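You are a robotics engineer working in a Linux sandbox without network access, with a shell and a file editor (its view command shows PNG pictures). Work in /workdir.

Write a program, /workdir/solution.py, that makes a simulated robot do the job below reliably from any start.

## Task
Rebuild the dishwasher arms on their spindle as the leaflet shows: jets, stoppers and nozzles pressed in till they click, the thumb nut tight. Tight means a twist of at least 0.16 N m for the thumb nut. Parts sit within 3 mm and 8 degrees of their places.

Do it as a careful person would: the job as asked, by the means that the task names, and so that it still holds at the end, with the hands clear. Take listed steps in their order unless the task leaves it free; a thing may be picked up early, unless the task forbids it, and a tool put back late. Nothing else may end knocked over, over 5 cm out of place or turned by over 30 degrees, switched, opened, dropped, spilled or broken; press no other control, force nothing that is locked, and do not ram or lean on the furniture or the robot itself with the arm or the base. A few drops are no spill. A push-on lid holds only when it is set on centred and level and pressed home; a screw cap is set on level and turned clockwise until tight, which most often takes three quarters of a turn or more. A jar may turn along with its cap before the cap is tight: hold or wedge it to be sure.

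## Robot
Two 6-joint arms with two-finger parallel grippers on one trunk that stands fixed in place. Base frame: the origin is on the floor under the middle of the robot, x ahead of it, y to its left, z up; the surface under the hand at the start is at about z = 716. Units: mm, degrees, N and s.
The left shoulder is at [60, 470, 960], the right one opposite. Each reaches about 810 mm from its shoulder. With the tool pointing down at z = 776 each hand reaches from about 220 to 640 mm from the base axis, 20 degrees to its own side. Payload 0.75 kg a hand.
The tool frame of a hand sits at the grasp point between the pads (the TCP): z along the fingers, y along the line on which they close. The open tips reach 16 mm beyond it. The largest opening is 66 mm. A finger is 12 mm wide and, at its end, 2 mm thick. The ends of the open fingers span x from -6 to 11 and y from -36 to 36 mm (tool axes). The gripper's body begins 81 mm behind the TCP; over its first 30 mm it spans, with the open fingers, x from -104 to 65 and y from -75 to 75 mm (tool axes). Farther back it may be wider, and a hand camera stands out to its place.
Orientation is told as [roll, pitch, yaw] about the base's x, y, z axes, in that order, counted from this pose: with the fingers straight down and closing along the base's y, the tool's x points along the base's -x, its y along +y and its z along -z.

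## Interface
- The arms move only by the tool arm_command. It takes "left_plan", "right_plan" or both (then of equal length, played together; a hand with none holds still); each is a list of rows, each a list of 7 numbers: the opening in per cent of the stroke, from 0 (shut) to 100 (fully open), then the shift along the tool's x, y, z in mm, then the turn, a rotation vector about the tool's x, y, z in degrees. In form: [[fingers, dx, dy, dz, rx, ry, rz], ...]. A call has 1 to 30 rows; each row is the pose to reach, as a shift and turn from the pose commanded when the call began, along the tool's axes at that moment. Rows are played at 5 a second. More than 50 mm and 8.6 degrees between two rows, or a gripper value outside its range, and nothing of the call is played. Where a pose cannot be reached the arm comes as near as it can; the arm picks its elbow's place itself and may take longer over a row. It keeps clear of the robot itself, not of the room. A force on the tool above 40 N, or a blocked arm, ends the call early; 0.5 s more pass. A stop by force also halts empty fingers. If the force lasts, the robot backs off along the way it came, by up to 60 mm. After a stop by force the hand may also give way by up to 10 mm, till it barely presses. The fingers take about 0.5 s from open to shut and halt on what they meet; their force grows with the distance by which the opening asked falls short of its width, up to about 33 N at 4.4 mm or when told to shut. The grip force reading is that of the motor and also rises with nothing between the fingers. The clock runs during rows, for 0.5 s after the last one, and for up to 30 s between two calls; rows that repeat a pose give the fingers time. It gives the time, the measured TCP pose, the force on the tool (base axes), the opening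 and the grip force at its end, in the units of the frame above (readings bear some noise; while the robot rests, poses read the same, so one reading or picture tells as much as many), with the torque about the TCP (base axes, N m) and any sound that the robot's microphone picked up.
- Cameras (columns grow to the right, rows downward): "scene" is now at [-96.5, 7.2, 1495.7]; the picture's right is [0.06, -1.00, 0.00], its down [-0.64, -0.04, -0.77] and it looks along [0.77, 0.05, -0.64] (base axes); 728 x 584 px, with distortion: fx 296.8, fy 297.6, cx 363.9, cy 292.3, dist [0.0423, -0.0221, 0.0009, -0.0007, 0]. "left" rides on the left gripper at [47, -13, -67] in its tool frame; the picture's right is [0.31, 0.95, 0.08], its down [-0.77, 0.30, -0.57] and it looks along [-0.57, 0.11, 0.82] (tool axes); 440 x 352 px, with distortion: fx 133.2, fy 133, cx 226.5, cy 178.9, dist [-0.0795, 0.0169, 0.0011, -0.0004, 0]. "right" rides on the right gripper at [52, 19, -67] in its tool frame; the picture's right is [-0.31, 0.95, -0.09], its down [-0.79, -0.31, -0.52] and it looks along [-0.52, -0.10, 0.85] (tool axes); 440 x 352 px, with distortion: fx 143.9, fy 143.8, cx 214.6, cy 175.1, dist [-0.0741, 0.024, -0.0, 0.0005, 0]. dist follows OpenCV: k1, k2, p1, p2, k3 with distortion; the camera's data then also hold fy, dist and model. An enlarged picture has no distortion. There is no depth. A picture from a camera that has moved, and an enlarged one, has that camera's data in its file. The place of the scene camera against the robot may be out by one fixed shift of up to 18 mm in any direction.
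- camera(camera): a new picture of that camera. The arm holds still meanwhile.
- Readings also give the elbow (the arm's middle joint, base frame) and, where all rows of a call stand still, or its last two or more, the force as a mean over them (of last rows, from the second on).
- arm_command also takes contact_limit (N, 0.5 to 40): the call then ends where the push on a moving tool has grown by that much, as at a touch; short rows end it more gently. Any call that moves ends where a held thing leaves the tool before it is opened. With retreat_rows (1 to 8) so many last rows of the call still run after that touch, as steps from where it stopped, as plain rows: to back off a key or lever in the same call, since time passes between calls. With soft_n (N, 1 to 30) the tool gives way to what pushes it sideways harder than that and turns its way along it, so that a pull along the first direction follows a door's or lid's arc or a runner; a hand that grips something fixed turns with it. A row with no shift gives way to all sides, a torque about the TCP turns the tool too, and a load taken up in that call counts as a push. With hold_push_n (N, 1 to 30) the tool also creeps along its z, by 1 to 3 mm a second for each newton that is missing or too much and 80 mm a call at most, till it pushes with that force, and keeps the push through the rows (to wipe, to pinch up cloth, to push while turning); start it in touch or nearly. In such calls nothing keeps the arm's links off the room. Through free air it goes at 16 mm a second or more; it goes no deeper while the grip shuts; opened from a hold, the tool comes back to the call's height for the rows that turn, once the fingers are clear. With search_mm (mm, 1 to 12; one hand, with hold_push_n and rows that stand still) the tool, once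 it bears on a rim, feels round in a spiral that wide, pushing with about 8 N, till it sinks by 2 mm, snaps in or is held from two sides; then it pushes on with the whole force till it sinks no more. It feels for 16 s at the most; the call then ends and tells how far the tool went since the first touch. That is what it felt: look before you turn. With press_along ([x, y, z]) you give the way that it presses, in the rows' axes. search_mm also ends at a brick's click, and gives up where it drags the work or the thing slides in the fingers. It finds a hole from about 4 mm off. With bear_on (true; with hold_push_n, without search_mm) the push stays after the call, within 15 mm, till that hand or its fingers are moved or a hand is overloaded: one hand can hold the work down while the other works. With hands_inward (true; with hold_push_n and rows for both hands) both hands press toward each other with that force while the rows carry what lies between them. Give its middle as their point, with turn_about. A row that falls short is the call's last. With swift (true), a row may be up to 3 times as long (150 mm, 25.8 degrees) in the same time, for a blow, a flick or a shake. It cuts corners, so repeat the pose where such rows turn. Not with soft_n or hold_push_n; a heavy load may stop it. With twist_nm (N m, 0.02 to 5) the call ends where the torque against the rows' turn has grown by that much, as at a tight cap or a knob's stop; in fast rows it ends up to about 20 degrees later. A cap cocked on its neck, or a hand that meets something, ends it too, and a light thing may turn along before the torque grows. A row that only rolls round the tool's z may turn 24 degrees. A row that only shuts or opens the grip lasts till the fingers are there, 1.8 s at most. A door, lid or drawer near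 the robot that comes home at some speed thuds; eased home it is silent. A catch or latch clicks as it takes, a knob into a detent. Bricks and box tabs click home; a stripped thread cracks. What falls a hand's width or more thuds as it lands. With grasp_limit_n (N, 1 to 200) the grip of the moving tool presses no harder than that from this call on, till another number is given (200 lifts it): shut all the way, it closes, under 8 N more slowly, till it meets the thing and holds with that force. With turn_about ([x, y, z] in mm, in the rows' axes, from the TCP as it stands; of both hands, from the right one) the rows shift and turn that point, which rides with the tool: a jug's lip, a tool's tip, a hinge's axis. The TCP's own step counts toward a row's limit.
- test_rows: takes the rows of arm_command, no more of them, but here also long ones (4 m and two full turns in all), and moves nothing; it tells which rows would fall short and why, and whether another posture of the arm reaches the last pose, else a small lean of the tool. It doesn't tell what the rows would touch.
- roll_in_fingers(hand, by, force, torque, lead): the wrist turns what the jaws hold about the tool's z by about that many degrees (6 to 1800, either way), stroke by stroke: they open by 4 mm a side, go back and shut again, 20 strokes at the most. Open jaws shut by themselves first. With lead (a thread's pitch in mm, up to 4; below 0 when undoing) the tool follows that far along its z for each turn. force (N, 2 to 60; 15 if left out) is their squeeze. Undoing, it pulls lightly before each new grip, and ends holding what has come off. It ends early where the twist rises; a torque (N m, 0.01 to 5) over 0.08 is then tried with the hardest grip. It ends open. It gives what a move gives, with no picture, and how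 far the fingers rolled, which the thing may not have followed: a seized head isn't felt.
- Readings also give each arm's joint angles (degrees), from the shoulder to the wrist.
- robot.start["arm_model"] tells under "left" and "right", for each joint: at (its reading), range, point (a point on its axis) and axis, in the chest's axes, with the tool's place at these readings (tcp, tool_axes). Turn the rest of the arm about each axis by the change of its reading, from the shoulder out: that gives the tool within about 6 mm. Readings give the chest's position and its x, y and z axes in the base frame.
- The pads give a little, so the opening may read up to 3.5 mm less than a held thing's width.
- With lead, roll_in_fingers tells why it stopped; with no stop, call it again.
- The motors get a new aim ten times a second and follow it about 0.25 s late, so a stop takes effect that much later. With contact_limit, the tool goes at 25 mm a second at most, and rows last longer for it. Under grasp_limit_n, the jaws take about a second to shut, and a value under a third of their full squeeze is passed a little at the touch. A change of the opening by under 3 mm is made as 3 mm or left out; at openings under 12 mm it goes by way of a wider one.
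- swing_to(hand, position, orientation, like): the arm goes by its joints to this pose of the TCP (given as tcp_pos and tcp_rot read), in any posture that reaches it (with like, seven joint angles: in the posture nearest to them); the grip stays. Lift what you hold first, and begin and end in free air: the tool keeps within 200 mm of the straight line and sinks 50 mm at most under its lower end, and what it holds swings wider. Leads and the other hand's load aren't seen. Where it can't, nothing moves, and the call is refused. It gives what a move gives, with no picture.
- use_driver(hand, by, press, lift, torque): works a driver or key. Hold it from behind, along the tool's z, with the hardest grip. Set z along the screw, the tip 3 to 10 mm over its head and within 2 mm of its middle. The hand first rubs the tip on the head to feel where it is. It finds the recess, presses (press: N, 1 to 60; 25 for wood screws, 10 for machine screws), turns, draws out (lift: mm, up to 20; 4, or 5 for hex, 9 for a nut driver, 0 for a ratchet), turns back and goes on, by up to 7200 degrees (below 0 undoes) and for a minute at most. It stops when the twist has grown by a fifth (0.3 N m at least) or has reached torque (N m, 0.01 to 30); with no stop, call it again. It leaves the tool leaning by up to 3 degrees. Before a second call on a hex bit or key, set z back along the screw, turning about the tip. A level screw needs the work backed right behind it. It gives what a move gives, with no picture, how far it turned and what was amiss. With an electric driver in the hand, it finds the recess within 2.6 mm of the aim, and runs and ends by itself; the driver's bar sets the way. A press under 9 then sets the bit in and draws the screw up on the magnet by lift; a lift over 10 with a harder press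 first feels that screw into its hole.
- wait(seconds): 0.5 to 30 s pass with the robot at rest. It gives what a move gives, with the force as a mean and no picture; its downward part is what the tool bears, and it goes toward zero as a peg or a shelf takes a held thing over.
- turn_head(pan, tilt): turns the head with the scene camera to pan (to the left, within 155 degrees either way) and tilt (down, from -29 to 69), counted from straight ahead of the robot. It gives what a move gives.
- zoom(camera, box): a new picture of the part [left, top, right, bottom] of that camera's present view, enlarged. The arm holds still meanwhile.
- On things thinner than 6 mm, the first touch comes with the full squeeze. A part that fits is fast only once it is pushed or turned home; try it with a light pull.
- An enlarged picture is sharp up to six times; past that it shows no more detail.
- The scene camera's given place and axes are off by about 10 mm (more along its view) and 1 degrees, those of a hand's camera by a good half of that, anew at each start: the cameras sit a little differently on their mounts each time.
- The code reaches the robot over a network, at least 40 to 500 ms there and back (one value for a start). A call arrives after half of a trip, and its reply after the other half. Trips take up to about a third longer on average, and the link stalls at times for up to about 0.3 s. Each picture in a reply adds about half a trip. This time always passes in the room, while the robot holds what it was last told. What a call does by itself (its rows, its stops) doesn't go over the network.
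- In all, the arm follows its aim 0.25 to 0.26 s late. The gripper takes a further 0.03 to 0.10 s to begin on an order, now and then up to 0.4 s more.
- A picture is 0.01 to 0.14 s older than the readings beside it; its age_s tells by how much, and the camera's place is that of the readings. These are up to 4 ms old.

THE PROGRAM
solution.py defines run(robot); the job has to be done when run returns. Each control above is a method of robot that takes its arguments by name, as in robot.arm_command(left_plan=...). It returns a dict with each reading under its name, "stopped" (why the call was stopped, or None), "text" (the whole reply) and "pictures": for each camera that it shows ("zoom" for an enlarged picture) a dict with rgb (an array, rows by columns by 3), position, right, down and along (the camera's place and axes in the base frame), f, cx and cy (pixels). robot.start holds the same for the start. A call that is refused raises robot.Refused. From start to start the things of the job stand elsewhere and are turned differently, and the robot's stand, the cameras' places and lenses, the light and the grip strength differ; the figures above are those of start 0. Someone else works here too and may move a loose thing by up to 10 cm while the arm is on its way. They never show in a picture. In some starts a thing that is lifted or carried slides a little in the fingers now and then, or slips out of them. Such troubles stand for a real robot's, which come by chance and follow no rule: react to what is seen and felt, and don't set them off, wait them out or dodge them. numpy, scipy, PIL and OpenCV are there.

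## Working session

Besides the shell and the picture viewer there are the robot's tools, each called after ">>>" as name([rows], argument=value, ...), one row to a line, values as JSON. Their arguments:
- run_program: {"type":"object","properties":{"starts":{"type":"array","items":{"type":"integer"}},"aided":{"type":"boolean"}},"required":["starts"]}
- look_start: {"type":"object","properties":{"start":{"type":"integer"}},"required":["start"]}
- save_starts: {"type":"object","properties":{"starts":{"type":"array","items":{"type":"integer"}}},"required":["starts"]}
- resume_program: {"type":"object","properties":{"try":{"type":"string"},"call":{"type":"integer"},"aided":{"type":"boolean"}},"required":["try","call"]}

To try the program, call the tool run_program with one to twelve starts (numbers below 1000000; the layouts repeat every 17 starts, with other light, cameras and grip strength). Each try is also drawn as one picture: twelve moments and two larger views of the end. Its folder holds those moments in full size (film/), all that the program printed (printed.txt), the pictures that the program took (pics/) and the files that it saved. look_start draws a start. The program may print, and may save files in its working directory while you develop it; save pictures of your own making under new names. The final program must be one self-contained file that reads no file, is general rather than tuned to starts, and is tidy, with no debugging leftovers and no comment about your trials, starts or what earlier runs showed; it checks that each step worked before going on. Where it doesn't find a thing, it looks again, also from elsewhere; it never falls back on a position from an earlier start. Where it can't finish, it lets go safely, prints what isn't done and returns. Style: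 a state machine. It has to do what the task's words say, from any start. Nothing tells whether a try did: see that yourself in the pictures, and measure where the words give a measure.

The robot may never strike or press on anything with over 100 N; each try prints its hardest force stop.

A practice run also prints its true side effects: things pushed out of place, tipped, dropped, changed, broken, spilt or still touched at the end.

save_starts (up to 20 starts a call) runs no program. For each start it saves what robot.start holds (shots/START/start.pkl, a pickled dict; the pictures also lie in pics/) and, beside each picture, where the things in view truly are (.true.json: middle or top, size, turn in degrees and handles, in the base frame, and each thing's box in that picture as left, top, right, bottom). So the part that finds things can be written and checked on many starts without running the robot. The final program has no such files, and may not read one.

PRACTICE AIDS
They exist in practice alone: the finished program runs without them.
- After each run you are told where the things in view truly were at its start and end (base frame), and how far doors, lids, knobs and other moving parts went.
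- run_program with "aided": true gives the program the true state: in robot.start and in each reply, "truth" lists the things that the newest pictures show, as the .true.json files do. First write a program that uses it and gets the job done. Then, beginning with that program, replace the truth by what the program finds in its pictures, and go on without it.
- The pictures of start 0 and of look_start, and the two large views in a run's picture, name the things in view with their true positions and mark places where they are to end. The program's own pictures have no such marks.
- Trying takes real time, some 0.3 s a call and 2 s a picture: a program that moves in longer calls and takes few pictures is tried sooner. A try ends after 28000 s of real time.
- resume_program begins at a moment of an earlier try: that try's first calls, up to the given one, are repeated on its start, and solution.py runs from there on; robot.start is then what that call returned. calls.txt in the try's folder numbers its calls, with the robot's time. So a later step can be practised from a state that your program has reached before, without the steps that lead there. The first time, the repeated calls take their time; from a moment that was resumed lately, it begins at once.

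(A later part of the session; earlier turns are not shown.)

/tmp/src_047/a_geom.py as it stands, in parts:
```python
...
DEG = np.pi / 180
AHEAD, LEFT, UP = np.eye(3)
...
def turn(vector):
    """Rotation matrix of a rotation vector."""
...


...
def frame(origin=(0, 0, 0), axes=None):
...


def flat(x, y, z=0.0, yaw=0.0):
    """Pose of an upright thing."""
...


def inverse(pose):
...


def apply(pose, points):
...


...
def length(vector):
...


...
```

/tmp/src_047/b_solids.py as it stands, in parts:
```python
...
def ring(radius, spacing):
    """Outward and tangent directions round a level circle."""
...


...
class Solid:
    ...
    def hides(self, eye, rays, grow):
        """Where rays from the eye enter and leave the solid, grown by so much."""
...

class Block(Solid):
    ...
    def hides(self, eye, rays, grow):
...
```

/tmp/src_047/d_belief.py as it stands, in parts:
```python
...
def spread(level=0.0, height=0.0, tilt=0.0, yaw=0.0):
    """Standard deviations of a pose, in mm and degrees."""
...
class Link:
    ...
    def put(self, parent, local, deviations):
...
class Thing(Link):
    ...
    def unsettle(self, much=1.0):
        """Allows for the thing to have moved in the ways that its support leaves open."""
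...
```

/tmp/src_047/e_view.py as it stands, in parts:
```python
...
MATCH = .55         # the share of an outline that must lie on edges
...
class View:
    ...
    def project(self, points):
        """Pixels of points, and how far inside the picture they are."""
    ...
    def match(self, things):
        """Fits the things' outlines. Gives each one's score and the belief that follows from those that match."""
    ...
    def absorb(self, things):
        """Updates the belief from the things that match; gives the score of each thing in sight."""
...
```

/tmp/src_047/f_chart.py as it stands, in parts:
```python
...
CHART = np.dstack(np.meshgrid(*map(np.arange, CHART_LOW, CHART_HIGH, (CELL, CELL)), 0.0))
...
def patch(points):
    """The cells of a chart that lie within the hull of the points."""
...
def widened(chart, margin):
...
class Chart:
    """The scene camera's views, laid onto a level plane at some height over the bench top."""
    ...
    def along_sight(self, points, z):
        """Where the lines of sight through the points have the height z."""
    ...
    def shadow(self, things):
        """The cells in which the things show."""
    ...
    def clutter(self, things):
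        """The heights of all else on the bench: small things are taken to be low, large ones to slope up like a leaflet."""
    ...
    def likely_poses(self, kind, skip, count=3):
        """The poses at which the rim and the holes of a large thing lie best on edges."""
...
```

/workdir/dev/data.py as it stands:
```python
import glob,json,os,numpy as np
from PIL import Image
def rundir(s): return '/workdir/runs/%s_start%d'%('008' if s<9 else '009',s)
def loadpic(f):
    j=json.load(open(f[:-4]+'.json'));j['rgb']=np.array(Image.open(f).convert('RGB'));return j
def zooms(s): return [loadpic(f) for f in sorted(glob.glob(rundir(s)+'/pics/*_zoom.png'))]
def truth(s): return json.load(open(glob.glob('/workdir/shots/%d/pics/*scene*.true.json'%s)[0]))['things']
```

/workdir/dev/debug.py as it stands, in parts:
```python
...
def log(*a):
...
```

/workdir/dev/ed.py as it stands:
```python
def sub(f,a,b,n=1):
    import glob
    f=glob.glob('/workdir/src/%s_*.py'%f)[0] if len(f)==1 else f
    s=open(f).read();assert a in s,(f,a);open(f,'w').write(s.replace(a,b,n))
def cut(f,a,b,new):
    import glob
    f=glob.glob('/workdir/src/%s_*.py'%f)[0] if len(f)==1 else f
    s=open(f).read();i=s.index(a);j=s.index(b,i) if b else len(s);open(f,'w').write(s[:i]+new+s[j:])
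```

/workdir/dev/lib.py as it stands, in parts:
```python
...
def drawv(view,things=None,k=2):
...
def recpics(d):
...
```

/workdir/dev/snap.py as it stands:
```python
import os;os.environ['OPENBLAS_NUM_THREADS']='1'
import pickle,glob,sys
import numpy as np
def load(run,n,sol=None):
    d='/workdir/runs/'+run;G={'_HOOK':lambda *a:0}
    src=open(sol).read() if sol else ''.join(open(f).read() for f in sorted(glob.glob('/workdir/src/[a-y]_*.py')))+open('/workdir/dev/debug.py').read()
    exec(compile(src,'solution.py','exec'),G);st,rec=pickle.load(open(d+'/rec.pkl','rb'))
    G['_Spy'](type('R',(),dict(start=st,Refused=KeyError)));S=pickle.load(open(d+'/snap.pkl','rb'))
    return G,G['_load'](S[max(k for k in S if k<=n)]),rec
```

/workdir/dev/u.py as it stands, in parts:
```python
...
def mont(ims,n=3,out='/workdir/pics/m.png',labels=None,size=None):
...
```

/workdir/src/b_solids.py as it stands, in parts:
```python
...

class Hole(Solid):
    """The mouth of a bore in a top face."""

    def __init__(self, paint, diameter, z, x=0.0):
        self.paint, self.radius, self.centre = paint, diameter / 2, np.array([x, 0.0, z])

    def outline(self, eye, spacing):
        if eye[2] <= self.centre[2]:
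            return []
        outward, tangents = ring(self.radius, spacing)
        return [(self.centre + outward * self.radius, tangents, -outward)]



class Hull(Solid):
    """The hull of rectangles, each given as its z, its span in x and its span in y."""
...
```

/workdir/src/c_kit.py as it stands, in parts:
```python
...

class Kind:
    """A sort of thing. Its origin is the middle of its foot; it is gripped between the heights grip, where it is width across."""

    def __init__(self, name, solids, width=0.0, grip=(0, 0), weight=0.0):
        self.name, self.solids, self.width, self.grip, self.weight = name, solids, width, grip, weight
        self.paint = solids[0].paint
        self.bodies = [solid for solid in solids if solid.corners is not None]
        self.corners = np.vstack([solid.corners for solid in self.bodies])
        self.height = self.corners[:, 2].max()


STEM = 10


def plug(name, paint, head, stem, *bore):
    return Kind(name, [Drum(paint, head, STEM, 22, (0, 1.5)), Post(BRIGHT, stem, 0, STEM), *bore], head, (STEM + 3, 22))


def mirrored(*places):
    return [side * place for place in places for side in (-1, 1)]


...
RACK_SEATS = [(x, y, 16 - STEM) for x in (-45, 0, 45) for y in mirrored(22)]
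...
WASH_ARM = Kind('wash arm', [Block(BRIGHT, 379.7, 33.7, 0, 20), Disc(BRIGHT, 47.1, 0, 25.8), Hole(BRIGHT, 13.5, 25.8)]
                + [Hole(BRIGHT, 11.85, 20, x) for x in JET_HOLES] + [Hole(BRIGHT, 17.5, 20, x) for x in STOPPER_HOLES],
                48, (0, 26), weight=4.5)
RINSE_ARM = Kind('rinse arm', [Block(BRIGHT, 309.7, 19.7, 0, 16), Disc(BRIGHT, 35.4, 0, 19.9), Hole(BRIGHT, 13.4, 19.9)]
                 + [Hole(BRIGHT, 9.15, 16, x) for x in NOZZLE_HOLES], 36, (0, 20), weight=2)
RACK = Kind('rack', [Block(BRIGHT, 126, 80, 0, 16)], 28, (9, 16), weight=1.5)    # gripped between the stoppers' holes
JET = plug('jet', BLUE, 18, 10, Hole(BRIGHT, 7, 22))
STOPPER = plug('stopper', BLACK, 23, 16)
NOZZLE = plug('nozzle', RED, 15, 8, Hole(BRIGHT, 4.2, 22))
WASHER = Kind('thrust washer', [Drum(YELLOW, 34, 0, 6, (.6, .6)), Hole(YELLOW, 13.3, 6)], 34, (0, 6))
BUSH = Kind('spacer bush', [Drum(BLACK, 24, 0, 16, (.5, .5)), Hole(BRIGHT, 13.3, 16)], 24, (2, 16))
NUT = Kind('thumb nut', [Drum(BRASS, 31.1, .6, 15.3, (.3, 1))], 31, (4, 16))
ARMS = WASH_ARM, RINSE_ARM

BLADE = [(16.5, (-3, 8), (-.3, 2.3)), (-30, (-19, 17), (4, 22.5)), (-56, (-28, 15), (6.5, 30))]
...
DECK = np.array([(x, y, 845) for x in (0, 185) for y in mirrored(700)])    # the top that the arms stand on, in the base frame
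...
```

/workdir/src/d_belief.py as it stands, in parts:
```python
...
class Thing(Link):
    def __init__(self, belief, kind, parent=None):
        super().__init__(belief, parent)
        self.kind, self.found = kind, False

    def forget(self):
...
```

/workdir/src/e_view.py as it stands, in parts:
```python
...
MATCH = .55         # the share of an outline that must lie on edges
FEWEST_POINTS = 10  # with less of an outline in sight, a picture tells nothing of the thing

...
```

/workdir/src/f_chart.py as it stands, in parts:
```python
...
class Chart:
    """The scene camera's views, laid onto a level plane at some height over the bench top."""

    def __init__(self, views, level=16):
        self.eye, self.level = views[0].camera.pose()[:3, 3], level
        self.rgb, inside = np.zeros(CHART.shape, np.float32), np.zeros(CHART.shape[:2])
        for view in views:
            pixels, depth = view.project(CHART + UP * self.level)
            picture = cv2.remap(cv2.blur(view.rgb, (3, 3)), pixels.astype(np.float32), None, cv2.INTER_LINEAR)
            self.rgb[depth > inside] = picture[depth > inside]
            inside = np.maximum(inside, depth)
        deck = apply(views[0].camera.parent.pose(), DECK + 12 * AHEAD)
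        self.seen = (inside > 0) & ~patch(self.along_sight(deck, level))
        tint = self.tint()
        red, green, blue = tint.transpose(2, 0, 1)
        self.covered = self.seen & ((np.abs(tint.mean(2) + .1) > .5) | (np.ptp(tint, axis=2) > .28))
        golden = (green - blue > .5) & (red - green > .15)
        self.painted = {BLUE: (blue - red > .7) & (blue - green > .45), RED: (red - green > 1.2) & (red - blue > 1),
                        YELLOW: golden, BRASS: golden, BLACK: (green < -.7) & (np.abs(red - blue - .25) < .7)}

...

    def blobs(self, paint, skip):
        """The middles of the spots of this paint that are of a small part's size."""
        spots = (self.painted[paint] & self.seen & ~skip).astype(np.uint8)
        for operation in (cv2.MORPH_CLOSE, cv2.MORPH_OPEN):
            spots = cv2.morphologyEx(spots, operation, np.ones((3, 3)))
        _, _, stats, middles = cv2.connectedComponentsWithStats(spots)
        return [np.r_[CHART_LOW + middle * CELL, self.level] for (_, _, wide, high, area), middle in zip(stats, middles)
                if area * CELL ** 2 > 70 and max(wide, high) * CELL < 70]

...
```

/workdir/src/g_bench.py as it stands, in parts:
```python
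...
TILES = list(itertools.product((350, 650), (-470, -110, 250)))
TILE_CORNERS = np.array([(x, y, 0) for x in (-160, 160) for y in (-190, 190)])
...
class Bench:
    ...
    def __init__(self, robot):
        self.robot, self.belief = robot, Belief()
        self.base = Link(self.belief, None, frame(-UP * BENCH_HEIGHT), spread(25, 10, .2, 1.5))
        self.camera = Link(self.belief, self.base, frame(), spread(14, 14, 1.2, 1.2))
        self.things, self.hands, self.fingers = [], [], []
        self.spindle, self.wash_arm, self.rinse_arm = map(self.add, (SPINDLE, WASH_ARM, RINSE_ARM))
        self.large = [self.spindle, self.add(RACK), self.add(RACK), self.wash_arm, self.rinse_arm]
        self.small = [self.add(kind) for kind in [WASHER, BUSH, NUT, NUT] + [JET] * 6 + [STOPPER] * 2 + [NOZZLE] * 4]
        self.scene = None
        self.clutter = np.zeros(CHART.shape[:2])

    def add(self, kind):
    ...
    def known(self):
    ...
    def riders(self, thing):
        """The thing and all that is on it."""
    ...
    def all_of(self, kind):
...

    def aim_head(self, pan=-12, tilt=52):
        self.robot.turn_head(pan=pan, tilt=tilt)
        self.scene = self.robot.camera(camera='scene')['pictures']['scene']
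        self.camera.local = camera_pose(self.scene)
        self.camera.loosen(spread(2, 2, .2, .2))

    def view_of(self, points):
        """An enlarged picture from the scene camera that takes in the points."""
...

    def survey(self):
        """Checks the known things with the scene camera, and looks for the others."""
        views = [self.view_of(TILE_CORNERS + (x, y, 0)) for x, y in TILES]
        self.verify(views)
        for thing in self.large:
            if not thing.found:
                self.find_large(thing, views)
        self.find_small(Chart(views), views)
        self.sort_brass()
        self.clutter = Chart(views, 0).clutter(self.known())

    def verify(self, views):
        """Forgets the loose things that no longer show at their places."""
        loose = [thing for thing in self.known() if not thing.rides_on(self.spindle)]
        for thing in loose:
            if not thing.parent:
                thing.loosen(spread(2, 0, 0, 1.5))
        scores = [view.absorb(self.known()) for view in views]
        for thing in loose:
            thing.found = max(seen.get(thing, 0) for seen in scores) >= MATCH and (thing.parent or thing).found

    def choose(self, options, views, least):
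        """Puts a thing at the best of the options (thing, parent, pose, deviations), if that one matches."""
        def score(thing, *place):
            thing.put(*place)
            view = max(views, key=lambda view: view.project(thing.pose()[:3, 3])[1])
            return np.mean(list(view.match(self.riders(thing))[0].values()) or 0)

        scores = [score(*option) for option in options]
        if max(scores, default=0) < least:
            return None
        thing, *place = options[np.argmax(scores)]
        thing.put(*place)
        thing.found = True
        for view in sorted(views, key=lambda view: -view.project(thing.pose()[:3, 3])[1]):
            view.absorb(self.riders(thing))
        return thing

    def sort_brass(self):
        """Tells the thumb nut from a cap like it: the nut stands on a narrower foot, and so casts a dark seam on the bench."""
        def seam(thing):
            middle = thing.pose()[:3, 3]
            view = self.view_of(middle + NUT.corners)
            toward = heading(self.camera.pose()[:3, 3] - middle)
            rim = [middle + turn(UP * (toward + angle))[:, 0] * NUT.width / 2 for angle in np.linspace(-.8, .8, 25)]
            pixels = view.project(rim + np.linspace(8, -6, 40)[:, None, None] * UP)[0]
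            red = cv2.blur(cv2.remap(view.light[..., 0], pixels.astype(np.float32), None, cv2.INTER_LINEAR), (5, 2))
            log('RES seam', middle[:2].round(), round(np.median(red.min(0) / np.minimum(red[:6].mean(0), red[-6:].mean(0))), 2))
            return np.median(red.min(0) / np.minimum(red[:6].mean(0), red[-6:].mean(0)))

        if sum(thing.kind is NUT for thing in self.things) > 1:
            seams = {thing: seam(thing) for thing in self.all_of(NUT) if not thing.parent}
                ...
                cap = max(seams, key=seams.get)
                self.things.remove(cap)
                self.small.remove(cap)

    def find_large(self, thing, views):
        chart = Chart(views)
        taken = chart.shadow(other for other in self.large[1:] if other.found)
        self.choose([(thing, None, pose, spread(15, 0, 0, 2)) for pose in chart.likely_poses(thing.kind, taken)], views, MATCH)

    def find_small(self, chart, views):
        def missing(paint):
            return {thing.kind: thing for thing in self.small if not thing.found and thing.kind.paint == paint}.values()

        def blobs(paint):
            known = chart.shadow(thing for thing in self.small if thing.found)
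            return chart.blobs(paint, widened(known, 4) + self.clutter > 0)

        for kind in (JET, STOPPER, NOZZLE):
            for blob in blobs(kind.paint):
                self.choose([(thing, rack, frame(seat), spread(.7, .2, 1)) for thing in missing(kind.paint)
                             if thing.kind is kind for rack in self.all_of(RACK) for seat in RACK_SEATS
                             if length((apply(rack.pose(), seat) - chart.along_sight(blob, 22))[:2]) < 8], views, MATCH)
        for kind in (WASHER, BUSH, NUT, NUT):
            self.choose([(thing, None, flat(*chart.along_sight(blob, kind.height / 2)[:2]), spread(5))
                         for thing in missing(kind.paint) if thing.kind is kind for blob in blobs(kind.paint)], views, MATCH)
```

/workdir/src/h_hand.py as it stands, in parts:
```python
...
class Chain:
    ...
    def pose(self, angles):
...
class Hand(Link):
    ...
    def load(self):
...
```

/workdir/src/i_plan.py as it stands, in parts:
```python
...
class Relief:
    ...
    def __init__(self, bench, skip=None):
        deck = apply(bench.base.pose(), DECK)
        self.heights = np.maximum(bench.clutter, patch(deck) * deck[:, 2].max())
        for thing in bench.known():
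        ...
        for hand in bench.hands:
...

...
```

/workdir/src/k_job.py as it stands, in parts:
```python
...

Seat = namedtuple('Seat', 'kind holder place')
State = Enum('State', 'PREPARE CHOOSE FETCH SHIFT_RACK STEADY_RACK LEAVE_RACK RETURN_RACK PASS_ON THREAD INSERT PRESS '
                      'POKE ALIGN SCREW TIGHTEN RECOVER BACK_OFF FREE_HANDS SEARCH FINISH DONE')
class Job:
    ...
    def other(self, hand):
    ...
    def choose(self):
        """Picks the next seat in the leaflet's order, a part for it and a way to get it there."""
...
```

```bash
cd /workdir/dev; W=150 ./lg 047_start1 262 278 'see'; python3 - <<'E'
import pickle,numpy as np
for run,a,b,c in(('047_start1',258,273,(380,-370)),('047_start13',380,397,(330,-50))):
  st,rec=pickle.load(open('/workdir/runs/%s/rec.pkl'%run,'rb'))
  for i in range(a,b):
    r=rec[i][2]
    print(i+1,rec[i][0][:4],[(t['name'][-4:],*map(int,t['centre']),t['tilt']) for t in r.get('truth',[]) if 'nozz' in t['name'] and np.hypot(*np.subtract(t['centre'][:2],c))<130])
E
```

```text
[262] r 2 [0 0 0 0] {'grasp_limit_n': 200.0} -> [371.3 -414.9 754.5] F [-4 0 5] w 16.4 
[263] held [3.58 -0.43 28.92] [-0.01 0.02 -1.]
[264] r 17 [0 -16 13 -24] -> [380.1 -410.9 765.5] F [-2 -1 -12] w 16.4 
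[265] r 3 [0 15 11 10] -> [376.7 -394.9 765.7] F [-7 -1 1] w 16.4 
[265] slide [7.2 3.9 12.4 1.1 -1.2 -0.]
[266] r 2 [0 4 17 0] -> [376.3 -378.2 767.1] F [-10 -4 2] w 16.4 
[266] slide [7.5 3.1 13.9 1.1 -1.6 -0.2]
[267] r 2 [0 2 18 0] -> [376.2 -360.3 767.8] F [-7 -4 5] w 16.4 
[267] slide [7.3 2.7 14.5 1.1 -1.5 -0.3]
[268] r 2 [0 -1 19 0] -> [376.4 -340.3 768.8] F [-9 -4 3] w 16.4 
[268] slide [7.3 3.4 15.3 1. -1.2 -0.5]
[269] r 3 [0 -4 20 0] -> [378.0 -321.4 768.7] F [-11 -6 3] w 16.4 
[269] slide [8.3 2.3 15.3 1.3 -1.4 0.]
[270] r 3 [0 -7 20 0] -> [377.6 -299.9 768.5] F [-10 -6 2] w 16.4 
[270] slide [8.1 2.7 14.8 1.1 -1.6 -0.5]
[271] r 3 [0 -10 20 0] -> [377.3 -279.0 768.5] F [-10 -7 3] w 16.4 
[271] slide [7.4 1.6 14.5 1.1 -1.5 -0.2]
[272] r 3 [0 -12 19 0] -> [378.4 -255.7 769.0] F [-11 -7 2] w 16.4 
[272] slide [8.7 2.2 14.9 1.1 -1.3 -0.4]
[273] r 3 [0 -15 18 0] -> [376.9 -231.9 770.2] F [-10 -8 3] w 16.4 
[273] slide [7.7 2.1 15.7 0.8 -1.3 -0.3]
[274] r 3 [0 -18 17 0] -> [375.7 -207.6 770.0] F [-10 -9 2] w 16.4 
[274] slide [7.7 2. 15.3 0.9 -1.6 -0.2]
[275] r 3 [0 -20 15 0] -> [374.0 -182.7 771.1] F [-11 -10 2] w 16.4 
[275] slide [7.6 1.7 16.2 0.8 -1.4 -0.3]
[276] r 3 [0 -22 13 0] -> [372.9 -156.6 770.2] F [-8 -8 2] w 16.4 
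[276] slide [8.8 2.1 15.3 0.8 -1.3 -0.3]
[277] r 2 [0 -4 -8 -8] -> [379.3 -153.4 778.2] F [-11 -11 2] w 16.4 
[277] sink 13 [6. 3.3 23.8] -1.4
[278] r 1 [0 1 1 3] -> [378.6 -155.2 775.9] F [-12 -12 2] w 16.4 
[278] sink 10 [5.1 1.4 21.5] -1.5
259 zoom [('zzle', 389, -357, 737, 0), ('zzle', 408, -399, 737, 0)]
260 arm_ [('zzle', 389, -357, 737, 0), ('zzle', 408, -399, 737, 0)]
261 arm_ [('zzle', 390, -357, 737, 0), ('zzle', 408, -397, 737, 0)]
262 arm_ [('zzle', 390, -357, 737, 0), ('zzle', 408, -397, 737, 0)]
263 zoom [('zzle', 390, -357, 737, 0), ('zzle', 408, -397, 737, 0)]
264 arm_ [('zzle', 394, -359, 750, 4), ('zzle', 418, -392, 749, 1)]
265 arm_ [('zzle', 383, -343, 751, 6), ('zzle', 411, -371, 749, 1)]
266 arm_ [('zzle', 375, -325, 753, 5), ('zzle', 407, -350, 751, 1)]
267 arm_ [('zzle', 367, -308, 754, 2), ('zzle', 403, -328, 751, 1)]
268 arm_ [('zzle', 360, -291, 755, 2), ('zzle', 399, -305, 752, 1)]
269 arm_ [('zzle', 354, -276, 756, 6), ('zzle', 395, -283, 752, 2)]
270 arm_ [('zzle', 359, -281, 757, 89), ('zzle', 389, -260, 752, 2)]
271 arm_ [('zzle', 356, -262, 757, 89)]
272 arm_ []
273 arm_ []
381 arm_ [('zzle', 356, -73, 749, 6), ('zzle', 377, 52, 744, 0)]
382 zoom [('zzle', 355, -73, 750, 5), ('zzle', 377, 52, 744, 0)]
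383 arm_ [('zzle', 357, -75, 750, 6), ('zzle', 377, 52, 744, 0)]
384 zoom [('zzle', 357, -76, 750, 2), ('zzle', 377, 52, 744, 0)]
385 arm_ [('zzle', 358, -77, 748, 2), ('zzle', 377, 52, 744, 0)]
386 zoom [('zzle', 358, -77, 749, 0), ('zzle', 377, 52, 744, 0)]
387 arm_ [('zzle', 360, -80, 749, 3), ('zzle', 377, 52, 744, 0)]
388 zoom [('zzle', 361, -82, 750, 2), ('zzle', 377, 52, 744, 0)]
389 arm_ [('zzle', 360, -80, 744, 2), ('zzle', 377, 52, 744, 0)]
390 zoom [('zzle', 360, -80, 745, 0), ('zzle', 377, 52, 744, 0)]
391 arm_ [('zzle', 360, -80, 745, 2), ('zzle', 377, 52, 744, 0)]
392 arm_ [('zzle', 356, -74, 746, 2), ('zzle', 377, 52, 744, 0)]
393 arm_ [('zzle', 355, -72, 748, 2), ('zzle', 377, 52, 744, 0)]
394 zoom [('zzle', 354, -72, 750, 2), ('zzle', 377, 52, 744, 0)]
395 arm_ [('zzle', 338, -92, 751, 90), ('zzle', 377, 52, 744, 0)]
396 arm_ [('zzle', 338, -87, 751, 90), ('zzle', 377, 52, 744, 0)]
397 zoom [('zzle', 338, -87, 751, 90), ('zzle', 377, 52, 744, 0)]
```

```bash
cd /workdir/dev; cat lib.py u.py | head -70; for s in 2 4 6 8; do echo $s; grep "RES survey\|RES close\|RES far" ../runs/047_start$s/log.txt | sed 's/RES //;s/\.0//g;s/, / /g' | tr '\n' '|'; done
```

```text
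import glob,sys,pickle,time
sys.path.insert(0,'/workdir/dev')
from u import *
from data import *
for _f in sorted(glob.glob('/workdir/src/[a-y]_*.py')): exec(compile(open(_f).read(),_f,'exec'))
def drawv(view,things=None,k=2):
    things=[t for t in view.things if t.found] if things is None else things
    o=view.outline(things);im=cv2.resize(view.rgb.clip(0,255).astype(np.uint8),None,fx=k,fy=k,interpolation=cv2.INTER_CUBIC)
    if len(o.pixels):
        e,c=view.nearest_edges(o,2)
        for p,a,b in zip(o.pixels,e,c): cv2.circle(im,tuple(((p+.5)*k*16-8).astype(int)),14,(0,255,0) if b>.5 and abs(a)<1.2 else (255,0,0),-1,cv2.LINE_AA,4)
    return im
def recpics(d):
    st,rec=pickle.load(open(d+'/rec.pkl','rb'));fs=iter(sorted(glob.glob(d+'/pics/*_zoom.png'),key=lambda f:int(os.path.basename(f).split('_')[0])))
    return st,rec,{i+1:next(fs,None) for i,(n,k,r) in enumerate(rec) if n=='zoom'}
def loadbench(s):
    import __main__
    b,chart=pickle.load(open('/tmp/bench%d.pkl'%s,'rb'));K={k.name:k for k in globals().values() if isinstance(k,Kind)}
    for t in b.things:t.kind=K[t.kind.name.replace('tray','rack')]
    b.fingers=[];b.hands=[];b.clutter=np.pad(b.clutter,((0,0),(30,0)));b.clutter[:,:65]=0
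    b.robot=type('R',(),dict(start=pickle.load(open('/workdir/shots/%d/start.pkl'%s,'rb'))))
    tr={t['name']:np.array(t['centre']) for t in truth(s)};A=[];B=[]
    for t in(b.wash_arm,b.rinse_arm,b.small[0],b.small[1]):A.append(tr[t.kind.name][:2]);B.append(t.pose()[:2,3])
    A,B=np.array(A),np.array(B);a,c=(A-A.mean(0))@[1,1j],(B-B.mean(0))@[1,1j];R=turn(UP*np.angle((c*a.conj()).sum()))
    b.base.put(None,frame(np.r_[B.mean(0)-R[:2,:2]@A.mean(0),-truth(s)[0]['foot_top_z'][0]],R),spread())
    return b,Hand(b,'left'),Hand(b,'right')
import numpy as np, cv2
from PIL import Image
np.set_printoptions(suppress=True,linewidth=200,precision=2)
def mont(ims,n=3,out='/workdir/pics/m.png',labels=None,size=None):
    H,W=ims[0].shape[:2] if size is None else size[::-1]
    M=np.zeros((H*((len(ims)+n-1)//n),W*n,3),np.uint8)
    for i,im in enumerate(ims):
        im=cv2.resize(np.ascontiguousarray(im),(W,H),interpolation=cv2.INTER_AREA)
        if labels is not None: cv2.putText(im,str(labels[i]),(3,12),0,.45,(255,0,255),1)
        M[(i//n)*H:(i//n+1)*H,(i%n)*W:(i%n+1)*W]=im
    Image.fromarray(M).save(out)
def plot(series,size=(800,230),title=''):
    W,H=size;im=np.full((H,W,3),255,np.uint8);lo=min(np.min(s) for s in series);hi=max(np.max(s) for s in series)
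    for s,c in zip(series,[(0,0,255),(255,0,0),(0,160,0),(0,0,0)]):
        P=np.c_[np.linspace(5,W-5,len(s)),H-8-(np.array(s)-lo)/(hi-lo+1e-9)*(H-16)].astype(np.int32);cv2.polylines(im,[P],False,c,1,cv2.LINE_AA)
        for p in P:cv2.circle(im,tuple(map(int,p)),2,c,-1)
    cv2.putText(im,'%s %.2f..%.2f'%(title,lo,hi),(3,12),0,.45,(0,0,0));return im
2
[247] survey|[255] close clean-out stopper (465 -408 732) 90 -149 [716 748]|[255] far rinse nozzle (236 -402 728) 90|[257] close rinse nozzle (397 -294 731) 180 -165 [720 742]|[259] close clean-out stopper (436 -281 731) 68 -49 [713 750]|[261] close wash jet (413 -96 731) 180 117 [720 742]|[263] close wash jet (516 -46 729) 90 -125 [717 742]|[265] close thrust washer (487 -20 723) 180 171 [720 726]|[268] close rinse nozzle (350 36 728) 90 -159 [720 735]|[268] far spacer bush (632 38 728) 0|4
[250] survey|[258] close clean-out stopper (465 -369 727) 90 -85 [712 742]|[260] close rinse nozzle (425 -290 727) 180 166 [716 738]|[262] close spacer bush (567 -279 728) 90 -28 [711 744]|[264] close rinse nozzle (483 -253 723) 90 53 [713 733]|[264] far clean-out stopper (584 -120 727) 0|[266] close wash jet (343 -89 727) 180 -6 [716 738]|[268] close wash jet (500 -67 725) 90 -95 [712 738]|[271] close thrust washer (534 0 719) 0 -42 [716 722]|[276] close rinse nozzle (437 50 727) 180 140 [716 738]|6
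[250] survey|[258] close rinse nozzle (403 -398 727) 180 111 [716 738]|[260] close clean-out stopper (422 -346 727) 180 -121 [716 738]|[262] close clean-out stopper (513 -190 727) 68 -43 [708 746]|[262] far wash jet (523 -138 725) 90|[262] far rinse nozzle (446 -88 724) 90|[264] close rinse nozzle (542 -39 724) 90 -154 [715 732]|[267] close thrust washer (566 36 732) 60 -47 [712 751]|[269] close wash jet (391 48 725) 90 54 [713 737]|[269] far spacer bush (696 167 728) 90|8
[242] survey|[250] close spacer bush (578 -354 734) 0 -67 [726 742]|[252] close rinse nozzle (440 -291 733) 90 94 [723 744]|[254] close wash jet (536 -284 737) 180 157 [726 748]|[256] close rinse nozzle (420 -265 737) 180 -171 [726 748]|[258] close wash jet (455 -262 735) 90 -101 [722 747]|[260] close clean-out stopper (492 -25 737) 180 -180 [726 748]|[262] close thrust washer (519 16 743) 90 75 [725 760]|[265] close rinse nozzle (366 58 733) 90 -174 [723 744]|[265] far clean-out stopper (460 60 737) 68|
```

```bash
cd /workdir/dev; cat > st.py <<'E'
from snap import *
from u import *
import lib
CASES={'047_start2':247,'047_start4':250,'047_start6':250,'047_start8':242}
def case(run,n):
    G,job,rec=load(run,n);files=lib.recpics('/workdir/runs/'+run)[2];b=job.bench;views=[];T={}
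    ids=[i for i in sorted(files) if i>n and rec[i-1][1]['camera']=='scene'][:6]
    for i in ids:
        p=dict(rec[i-1][2]['pictures']['zoom'],rgb=np.array(Image.open(files[i]).convert('RGB')));views.append(G['View'](p,b.camera,b.things+b.fingers))
        T.update({tuple(t['centre']):t for t in rec[i-1][2]['truth'] if max(t['size'])<40})
    return G,job,views,list(T.values())
if __name__=='__main__':
    ims=[];lab=[]
    for run,n in CASES.items():
        G,job,views,T=case(run,n);b=job.bench;known=[t.pose()[:2,3] for t in b.known() if t in b.small]
        for t in T:
            p=G['apply'](b.base.pose(),t['centre'])
            if min([np.linalg.norm(p[:2]-k) for k in known],default=99)<22:continue
            v=max(views,key=lambda v:v.project(p)[1]);x,y=v.project(p)[0]
            ims.append(cv2.resize(cv2.getRectSubPix(v.rgb,(90,90),(x,y)).clip(0,255).astype(np.uint8),(135,135),interpolation=cv2.INTER_CUBIC));lab.append('%s %d'%(run[-1],t['tilt']))
        print(v.focal,v.size)
    mont(ims,10,labels=lab)
E
python3 st.py
```

```text
1334.9 [728 581]
1414.3 [728 581]
1442.7 [728 581]
1281.7 [728 581]
```

View /workdir/pics/m.png

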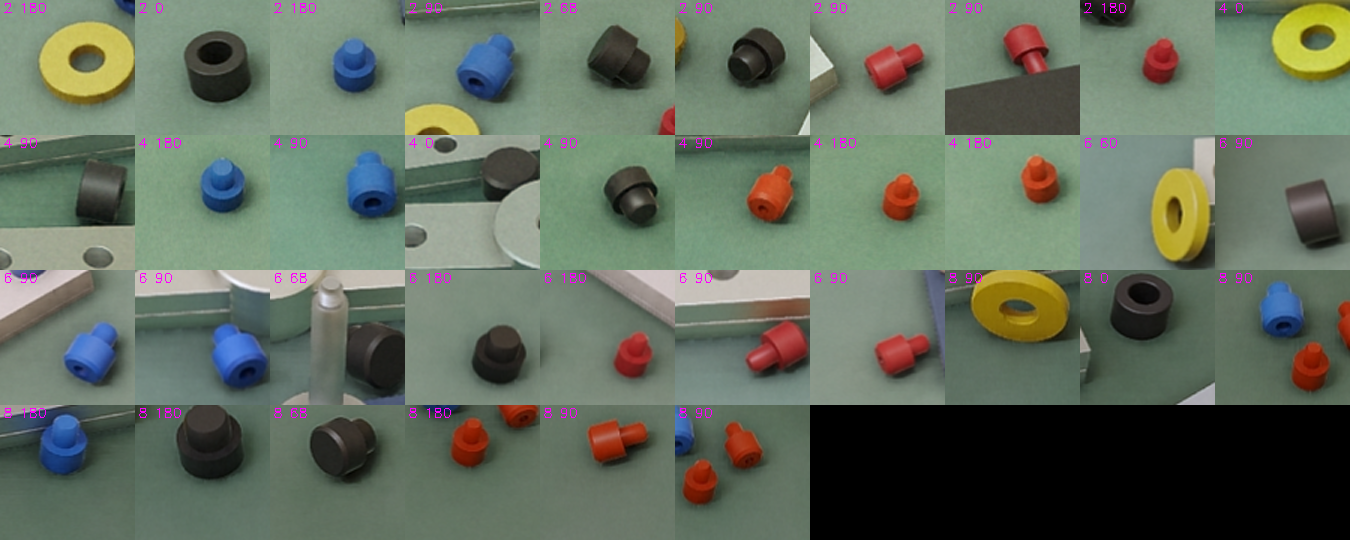

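```bash
cd /workdir/dev; python3 - <<'E'
from ed import *
sub('b',"class Hole(Solid):",'''class Step(Drum):
    """One of two drums of a piece: where it shows against its mate, there is no edge."""
    mate = None

    def outline(self, eye, spacing):
        return [tuple(column[np.greater(*self.mate.hides(eye, run[0] - eye, .3))] for column in run)
                for run in super().outline(eye, spacing)]


class Hole(Solid):''')
sub('b',"tangents, -outward)]\n\n\n\n","tangents, -outward)]\n\n\n")
cut('c',"class Kind:","        self.paint = solids[0].paint",'''class Kind:
    """A sort of thing, with its origin in the middle of its foot.

    It is gripped between the heights grip, where it is width across, and comes to rest at one of the tilts.
    """

    def __init__(self, name, solids, width=0.0, grip=(0, 0), tilts=(0,), weight=0.0):
        self.name, self.solids, self.width, self.grip, self.tilts, self.weight = name, solids, width, grip, tilts, weight
''')
sub('c',"        self.height = self.corners[:, 2].max()\n",'''        self.height = self.corners[:, 2].max()

    def resting(self, spot, axes):
        """The pose with these axes in which it rests on a spot."""
        return frame(spot - np.r_[axes[:2, 2] * self.height / 2, (self.corners @ axes[2]).min()], axes)

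    def ways_to_rest(self, spot):
        return [self.resting(spot, turn(UP * yaw * DEG) @ turn(LEFT * tilt * DEG))
                for tilt in self.tilts for yaw in range(0, 360, 30 if tilt % 180 else 360)]
''')
cut('c',"def plug(","def mirrored",'''def plug_kind(name, paint, width, stem_width, *bore):
    head, stem = Step(paint, width, STEM, 22, (0, 1.5)), Step(paint, stem_width, 0, STEM, (1, 0))
    head.mate, stem.mate = stem, head
    return Kind(name, [head, stem, *bore], width, (STEM + 3, 22), (0, 90, 180) if bore else (0, 68, 90, 180))


''')
for k in 'jet','stopper','nozzle':sub('c',"plug('%s'"%k,"plug_kind('%s'"%k)
sub('c',"34, (0, 6))","34, (0, 6), (0, 25, 60, 90))")
sub('c',"24, (2, 16))","24, (2, 16), (0, 90))")
sub('c',"31, (4, 16))","31, (4, 16), (0, 90))")
# chart
sub('f','''    """The scene camera's views, laid onto a level plane at some height over the bench top."""

    def __init__(self, views, level=16):''','''    """The views from one place, laid onto a level plane at some height over the bench top."""

    def __init__(self, views, deck, level=16):''')
sub('f',"""        deck = apply(views[0].camera.parent.pose(), DECK + 12 * AHEAD)
        self.seen = (inside > 0) & ~patch(self.along_sight(deck, level))""","""        self.seen = (inside > 0) & ~patch(self.along_sight(deck + 12 * AHEAD, level))""")
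sub('i',"        deck = apply(bench.base.pose(), DECK)\n        self.heights = np.maximum(bench.clutter, patch(deck) * deck[:, 2].max())","        self.heights = np.maximum(bench.clutter, patch(bench.deck()) * bench.deck()[:, 2].max())")
sub('g',"        self.clutter = np.zeros(CHART.shape[:2])\n","""        self.clutter = np.zeros(CHART.shape[:2])        # the heights of all that is not known
        self.foreign = np.zeros(CHART.shape[:2], bool)  # where there is what surely doesn't belong to the job
""")
sub('g',"    def aim_head(",'''    def deck(self):
        return apply(self.base.pose(), DECK)

    def aim_head(''')
cut('g',"    def survey(self):","    def verify(",'''    def survey(self, seats=()):
        """Checks the known things with the scene camera, and looks for the others, also in these seats."""
        views = [self.view_of(TILE_CORNERS + (x, y, 0)) for x, y in TILES]
        self.verify(views)
        if self.spindle.found:
            self.check_arms(seats)
        for thing in self.large:
            if not thing.found:
                self.find_large(thing, views)
        self.find_small(views, seats)
        self.sort_brass()
        self.find_fallen(views)
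        self.clutter = Chart(views, self.deck(), 0).clutter(self.known())
        if self.known() == self.things:
            self.foreign = self.clutter > 0

    def check_arms(self, seats=()):
        """Sees how the arms are turned on the spindle, and whether one that was lost is in its seat."""
        view = self.view_of(self.spindle.pose()[:3, 3] + UP * 70 + ring(200, 50)[0] * 200)
        for arm in self.wash_arm, self.rinse_arm:
            places = [seat.place for seat in seats if seat.kind is arm.kind and not arm.found]
            if arm.parent:
                arm.unsettle(5)
                places = [arm.local[:3, 3]] * int(view.absorb(self.riders(self.spindle)).get(arm, 0) < MATCH)
            self.choose([(arm, self.spindle, flat(*place, yaw * DEG), spread(.5, 1, .5, 3))
                         for place in places for yaw in range(0, 360, 6)], [view], MATCH)

''')
cut('g',"        def score(thing, *place):","        if max(scores, default=0) < least:",'''        def score(thing, *place):
            before = thing.parent, thing.local, self.belief.mean.copy(), self.belief.cov.copy()
            thing.put(*place)
            view = max(views, key=lambda view: view.project(thing.pose()[:3, 3])[1])
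            shares = view.match(self.riders(thing))[0]
            thing.parent, thing.local, self.belief.mean, self.belief.cov = before
            return np.mean(list(shares.values()) or 0)

        scores = [score(*option) for option in options]
''')
sub('g',"                self.things.remove(cap)\n","                self.foreign |= widened(patch(apply(cap.pose(), NUT.corners)), 20) > 0\n                self.things.remove(cap)\n")
cut('g',"    def find_large(",None,'''    def find_large(self, thing, views):
        chart = Chart(views, self.deck())
        poses = chart.likely_poses(thing.kind, chart.shadow(other for other in self.large[1:] if other.found))
        if not self.choose([(thing, None, pose, spread(15, 0, 0, 2)) for pose in poses], views, MATCH):
            self.choose([(thing, None, pose, spread(15, 8, 4, 3)) for pose in poses if thing.kind in ARMS], views, MATCH)

    def missing(self, kind):
        return [thing for thing in self.small if thing.kind is kind and not thing.found][:1]

    def blobs(self, chart, kind):
        known = chart.shadow(thing for thing in self.small if thing.found)
        return chart.blobs(kind.paint, (widened(known, 4) > 0) | self.foreign)

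    def find_small(self, views, seats):
        """Looks for small parts that stand in a seat or, as the loose ones do at first, on the bench."""
        chart = Chart(views, self.deck())
        in_racks = [Seat(kind, rack, place) for kind in PLUGS for rack in self.all_of(RACK) for place in RACK_SEATS]
        for kind, holder, place in [*in_racks, *seats]:
            top = apply(holder.pose(), place) + UP * kind.height
            for thing in self.missing(kind):
                if any(length(top - chart.along_sight(blob, top[2])) < 14 for blob in self.blobs(chart, kind)):
                    self.choose([(thing, holder, frame(place), spread(.7, .2 if holder.kind is RACK else 4, 1))], views, MATCH)
        for kind in WASHER, BUSH, NUT, NUT:
            self.choose([(thing, None, flat(*chart.along_sight(blob, kind.height / 2)[:2]), spread(5))
                         for thing in self.missing(kind) for blob in self.blobs(chart, kind)], views, GOOD_MATCH)

    def spots_under(self, chart, blob, height):
        """Where a part may rest that shows as this blob and has its middle so high: on the bench, or on something flat."""
        spots = [chart.along_sight(blob, height) - UP * height]
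        for thing in filter(lambda thing: thing.found, self.large):
            corner = thing.kind.solids[0].high
            spot = chart.along_sight(blob, thing.pose()[2, 3] + corner[2] + height) - UP * height
            spots += [spot] * int((np.abs(apply(inverse(thing.pose()), spot)) < corner)[:2].all())
        return spots

    def find_fallen(self, views):
        """Looks for small parts in any way that they may lie."""
        chart = Chart(views, self.deck())
        for alike in (JET,), (NOZZLE,), (STOPPER, BUSH), (WASHER, NUT):
            for blob in self.blobs(chart, alike[0]):
                self.choose([(thing, None, pose, spread(4, .7, 1.5, 12)) for kind in alike for thing in self.missing(kind)
                             for spot in self.spots_under(chart, blob, kind.width / 2) for pose in kind.ways_to_rest(spot)],
                            views, FAIR_MATCH)


''')
sub('c',"ARMS = WASH_ARM, RINSE_ARM\n","ARMS, PLUGS = (WASH_ARM, RINSE_ARM), (JET, STOPPER, NOZZLE)\n\nSeat = namedtuple('Seat', 'kind holder place')\n")
sub('k',"Seat = namedtuple('Seat', 'kind holder place')\n","")
sub('e',"FEWEST_POINTS = 10","FAIR_MATCH, GOOD_MATCH = .65, .8\nFEWEST_POINTS = 10")
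E
cat > st2.py <<'E'
from st import *
import time
ims=[];lab=[]
for run,n in CASES.items():
    G,job,views,T=case(run,n);b=job.bench;b.foreign=b.clutter>0;lib.__dict__.update({k:G[k] for k in('apply',)})
    miss=[t for t in b.small if not t.found];t0=time.time()
    b.verify(views);miss=[t for t in b.small if not t.found];b.find_small(views,[]);b.find_fallen(views);print(run,round(time.time()-t0,1))
    for t in miss:
        if not t.found:print('  MISSING',t.kind.name);continue
        c=G['apply'](t.pose(),(0,0,t.kind.height/2));q=min(T,key=lambda q:np.linalg.norm(G['apply'](b.base.pose(),q['centre'])-c))
        v=max(views,key=lambda v:v.project(c)[1]);s=v.match([t])[0].get(t,0)
        print('  ',t.kind.name[-6:],round(s,2),round(np.degrees(np.arccos(t.pose()[2,2]))),'|',q['name'][-6:],q['tilt'],(c-G['apply'](b.base.pose(),q['centre'])).round().astype(int))
        x,y=v.project(c)[0];ims.append(cv2.getRectSubPix(lib.drawv(v,[t]),(135,135),(2*x,2*y)));lab.append('%s %d'%(run[-1],100*s))
mont(ims,10,labels=lab)
E
python3 st2.py
```

```text
047_start2 5.5
   washer 0.95 0 | washer 180 [  2 -14  -1]
   r bush 1.0 0 | r bush 0 [  1 -13  -1]
   mb nut 1.0 0 | topper 90 [29 28 -4]
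   jet 0.94 179 | sh jet 180 [  2 -14   0]
   jet 0.84 90 | sh jet 90 [  2 -13  -1]
   topper 0.9 91 | topper 90 [  4 -14  -1]
   topper 0.9 67 | topper 68 [  3 -13   0]
   nozzle 0.97 179 | nozzle 180 [  3 -14   0]
   nozzle 0.84 90 | nozzle 90 [  3 -13  -1]
  MISSING nozzle
047_start4 8.3
   washer 0.95 0 | washer 0 [  9 -16   0]
  MISSING spacer bush
   mb nut 1.0 0 | sh jet 0 [212 -24 -10]
   jet 0.88 180 | sh jet 180 [  8 -11   0]
   jet 1.0 178 | sh jet 90 [  6 -14   1]
   topper 0.92 91 | topper 90 [  0 -15  -1]
   topper 0.75 68 | topper 0 [ 21 -72  -1]
   nozzle 0.97 178 | nozzle 180 [  2 -13   0]
   nozzle 0.93 88 | nozzle 90 [  3 -14   0]
   nozzle 1.0 179 | nozzle 180 [ 11 -13   0]
047_start6 10.5
   washer 1.0 24 | topper 180 [123  -2  -4]
   r bush 0.72 91 | sh jet 0 [-20 -19  -9]
   mb nut 1.0 0 | sh jet 0 [ 29  91 -12]
   jet 0.95 89 | sh jet 90 [ -8 -10  -3]
   jet 0.75 89 | sh jet 90 [-7 -9 -3]
   topper 1.0 178 | topper 180 [ -9 -10  -3]
   topper 0.75 69 | sh jet 90 [ 85 -38  -1]
   nozzle 0.97 179 | nozzle 180 [ -9 -10  -3]
   nozzle 0.87 89 | nozzle 90 [-7 -9 -3]
   nozzle 0.89 89 | nozzle 90 [ -6 -10  -4]
047_start8 10.0
   washer 1.0 91 | washer 90 [17 -3 -3]
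   r bush 1.0 0 | r bush 0 [19 -3 -1]
   mb nut 1.0 0 | washer 90 [ 45  96 -12]
   jet 0.96 178 | sh jet 180 [19 -4 -2]
   jet 0.88 89 | sh jet 90 [19 -5 -3]
   topper 0.74 68 | sh jet 180 [ 96 117  -2]
   topper 0.97 178 | topper 180 [17 -4 -3]
   nozzle 0.94 88 | nozzle 90 [19 -5 -2]
   nozzle 0.97 178 | sh jet 90 [-16  -8   0]
   nozzle 0.87 89 | nozzle 90 [17 -4 -3]
```

View /workdir/pics/m.png

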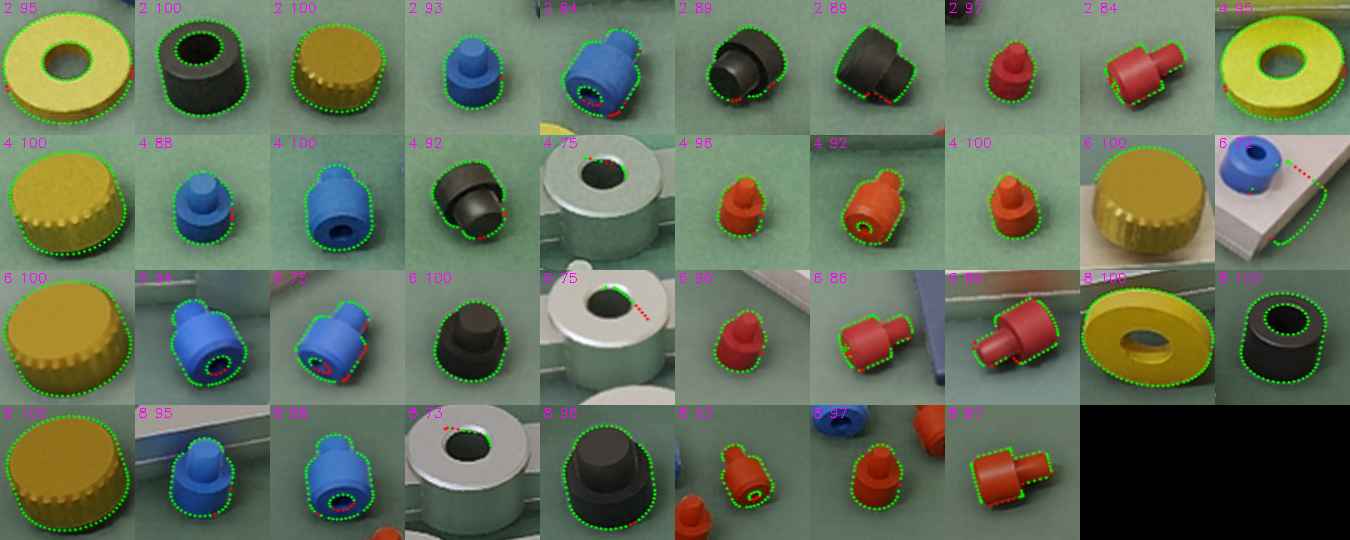

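```bash
cd /workdir/dev; python3 - <<'E'
from ed import *
cut('f',"    def blobs(self, paint, skip):","        for operation in",'''    def blobs(self, paint, skip, least):
        """The middles of the spots of this paint that are of a small part's size, with at least this area."""
        spots = (self.painted[paint] & self.seen & ~skip).astype(np.uint8)
''')
sub('f',"CELL ** 2 > 70 and","CELL ** 2 > least and")
sub('f',"""        self.seen = (inside > 0) & ~patch""","""        near = np.linalg.norm(CHART - self.eye, axis=2) < 1.5 * views[0].focal
        self.seen = near & (inside > 0) & ~patch""")
sub('d',"        self.kind, self.found = kind, False\n","        self.kind, self.found, self.doubtful = kind, False, False\n")
sub('g',"    def blobs(self, chart, kind):","    def blobs(self, chart, kind, least=70):")
sub('g',"| self.foreign)","| self.foreign, least)")
cut('g',"        for thing in self.large:\n            if not thing.found:\n                self.find_large","        self.clutter = Chart","        self.find(views, seats)\n")
sub('g',"    def check_arms(",'''    def find(self, views, seats):
        for thing in self.large:
            if not thing.found:
                self.find_large(thing, views)
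        self.find_small(views, seats)
        self.sort_brass()
        self.find_fallen(views)

    def check_arms(''')
cut('g',"    def spots_under(",None,'''    def spots_under(self, chart, blob, height):
        """Where a part may rest that shows as this blob and has its middle so high: on the bench, or on something flat."""
        slabs = [(thing.pose(), thing.kind.solids[0].high) for thing in self.large if thing.found]
        for level in {0, *(pose[2, 3] + corner[2] for pose, corner in slabs)}:
            spot = chart.along_sight(blob, level + height) - UP * height
            if level == max([pose[2, 3] + corner[2] for pose, corner in slabs if pose[2, 3] < level + 20
                             and (np.abs(apply(inverse(pose), spot)) < corner)[:2].all()], default=0):
                yield spot

    def ways_to_lie(self, kind, spots):
        """Options for a missing part of this kind, or of one that looks like it."""
        return [(thing, None, pose, spread(4, .7, 1.5, 12)) for spot in spots for alike in LOOK_ALIKE if kind in alike
                for other in alike for thing in self.missing(other) for pose in other.ways_to_rest(spot)]

    def find_fallen(self, views):
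        """Looks for small parts in any way that they may lie. One view leaves that in doubt."""
        chart = Chart(views, self.deck())
        for kind in [thing.kind for thing in self.small if not thing.found]:
            spots = [spot for blob in self.blobs(chart, kind, .45 * kind.width ** 2) for spot in self.spots_under(chart, blob, 10)]
            thing = self.choose(self.ways_to_lie(kind, spots), views, FAIR_MATCH)
            if thing:
                thing.doubtful = True
                log('RES fallen', thing.kind.name, thing.pose()[:3, 3], thing.pose()[:3, 2])


''')
sub('g',"""            view = max(views, key=lambda view: view.project(thing.pose()[:3, 3])[1])
            shares = view.match(self.riders(thing))[0]
""","""            best_views = {view.camera: view for view in sorted(views, key=lambda view: view.project(thing.pose()[:3, 3])[1])}
            shares = [share for view in best_views.values() for share in view.match(self.riders(thing))[0].values()]
""")
sub('g',"np.mean(list(shares.values()) or 0)","np.mean(shares or 0)")
sub('c',"\nSeat = namedtuple","LOOK_ALIKE = (JET,), (NOZZLE,), (STOPPER, BUSH), (WASHER, NUT)\n\nSeat = namedtuple")
sub('c',"    def ways_to_rest(",'''    def spot(self, pose):
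        """The spot on which it rests at a pose."""
        return pose[:3, 3] - self.resting(np.zeros(3), pose[:3, :3])[:3, 3]

    def ways_to_rest(''')
E
python3 st2.py | grep -v "0.9\|1.0 \|0.8"
```

```text
047_start2 9.8
  MISSING nozzle
047_start4 11.7
   r bush 0.75 0 | washer 0 [45 29  5]
  MISSING stopper
047_start6 29.6
   jet 0.74 89 | sh jet 90 [-7 -9 -3]
   topper 0.68 68 | topper 68 [18 19 -2]
047_start8 17.5
   topper 0.78 67 | topper 68 [17 -4 -3]
```

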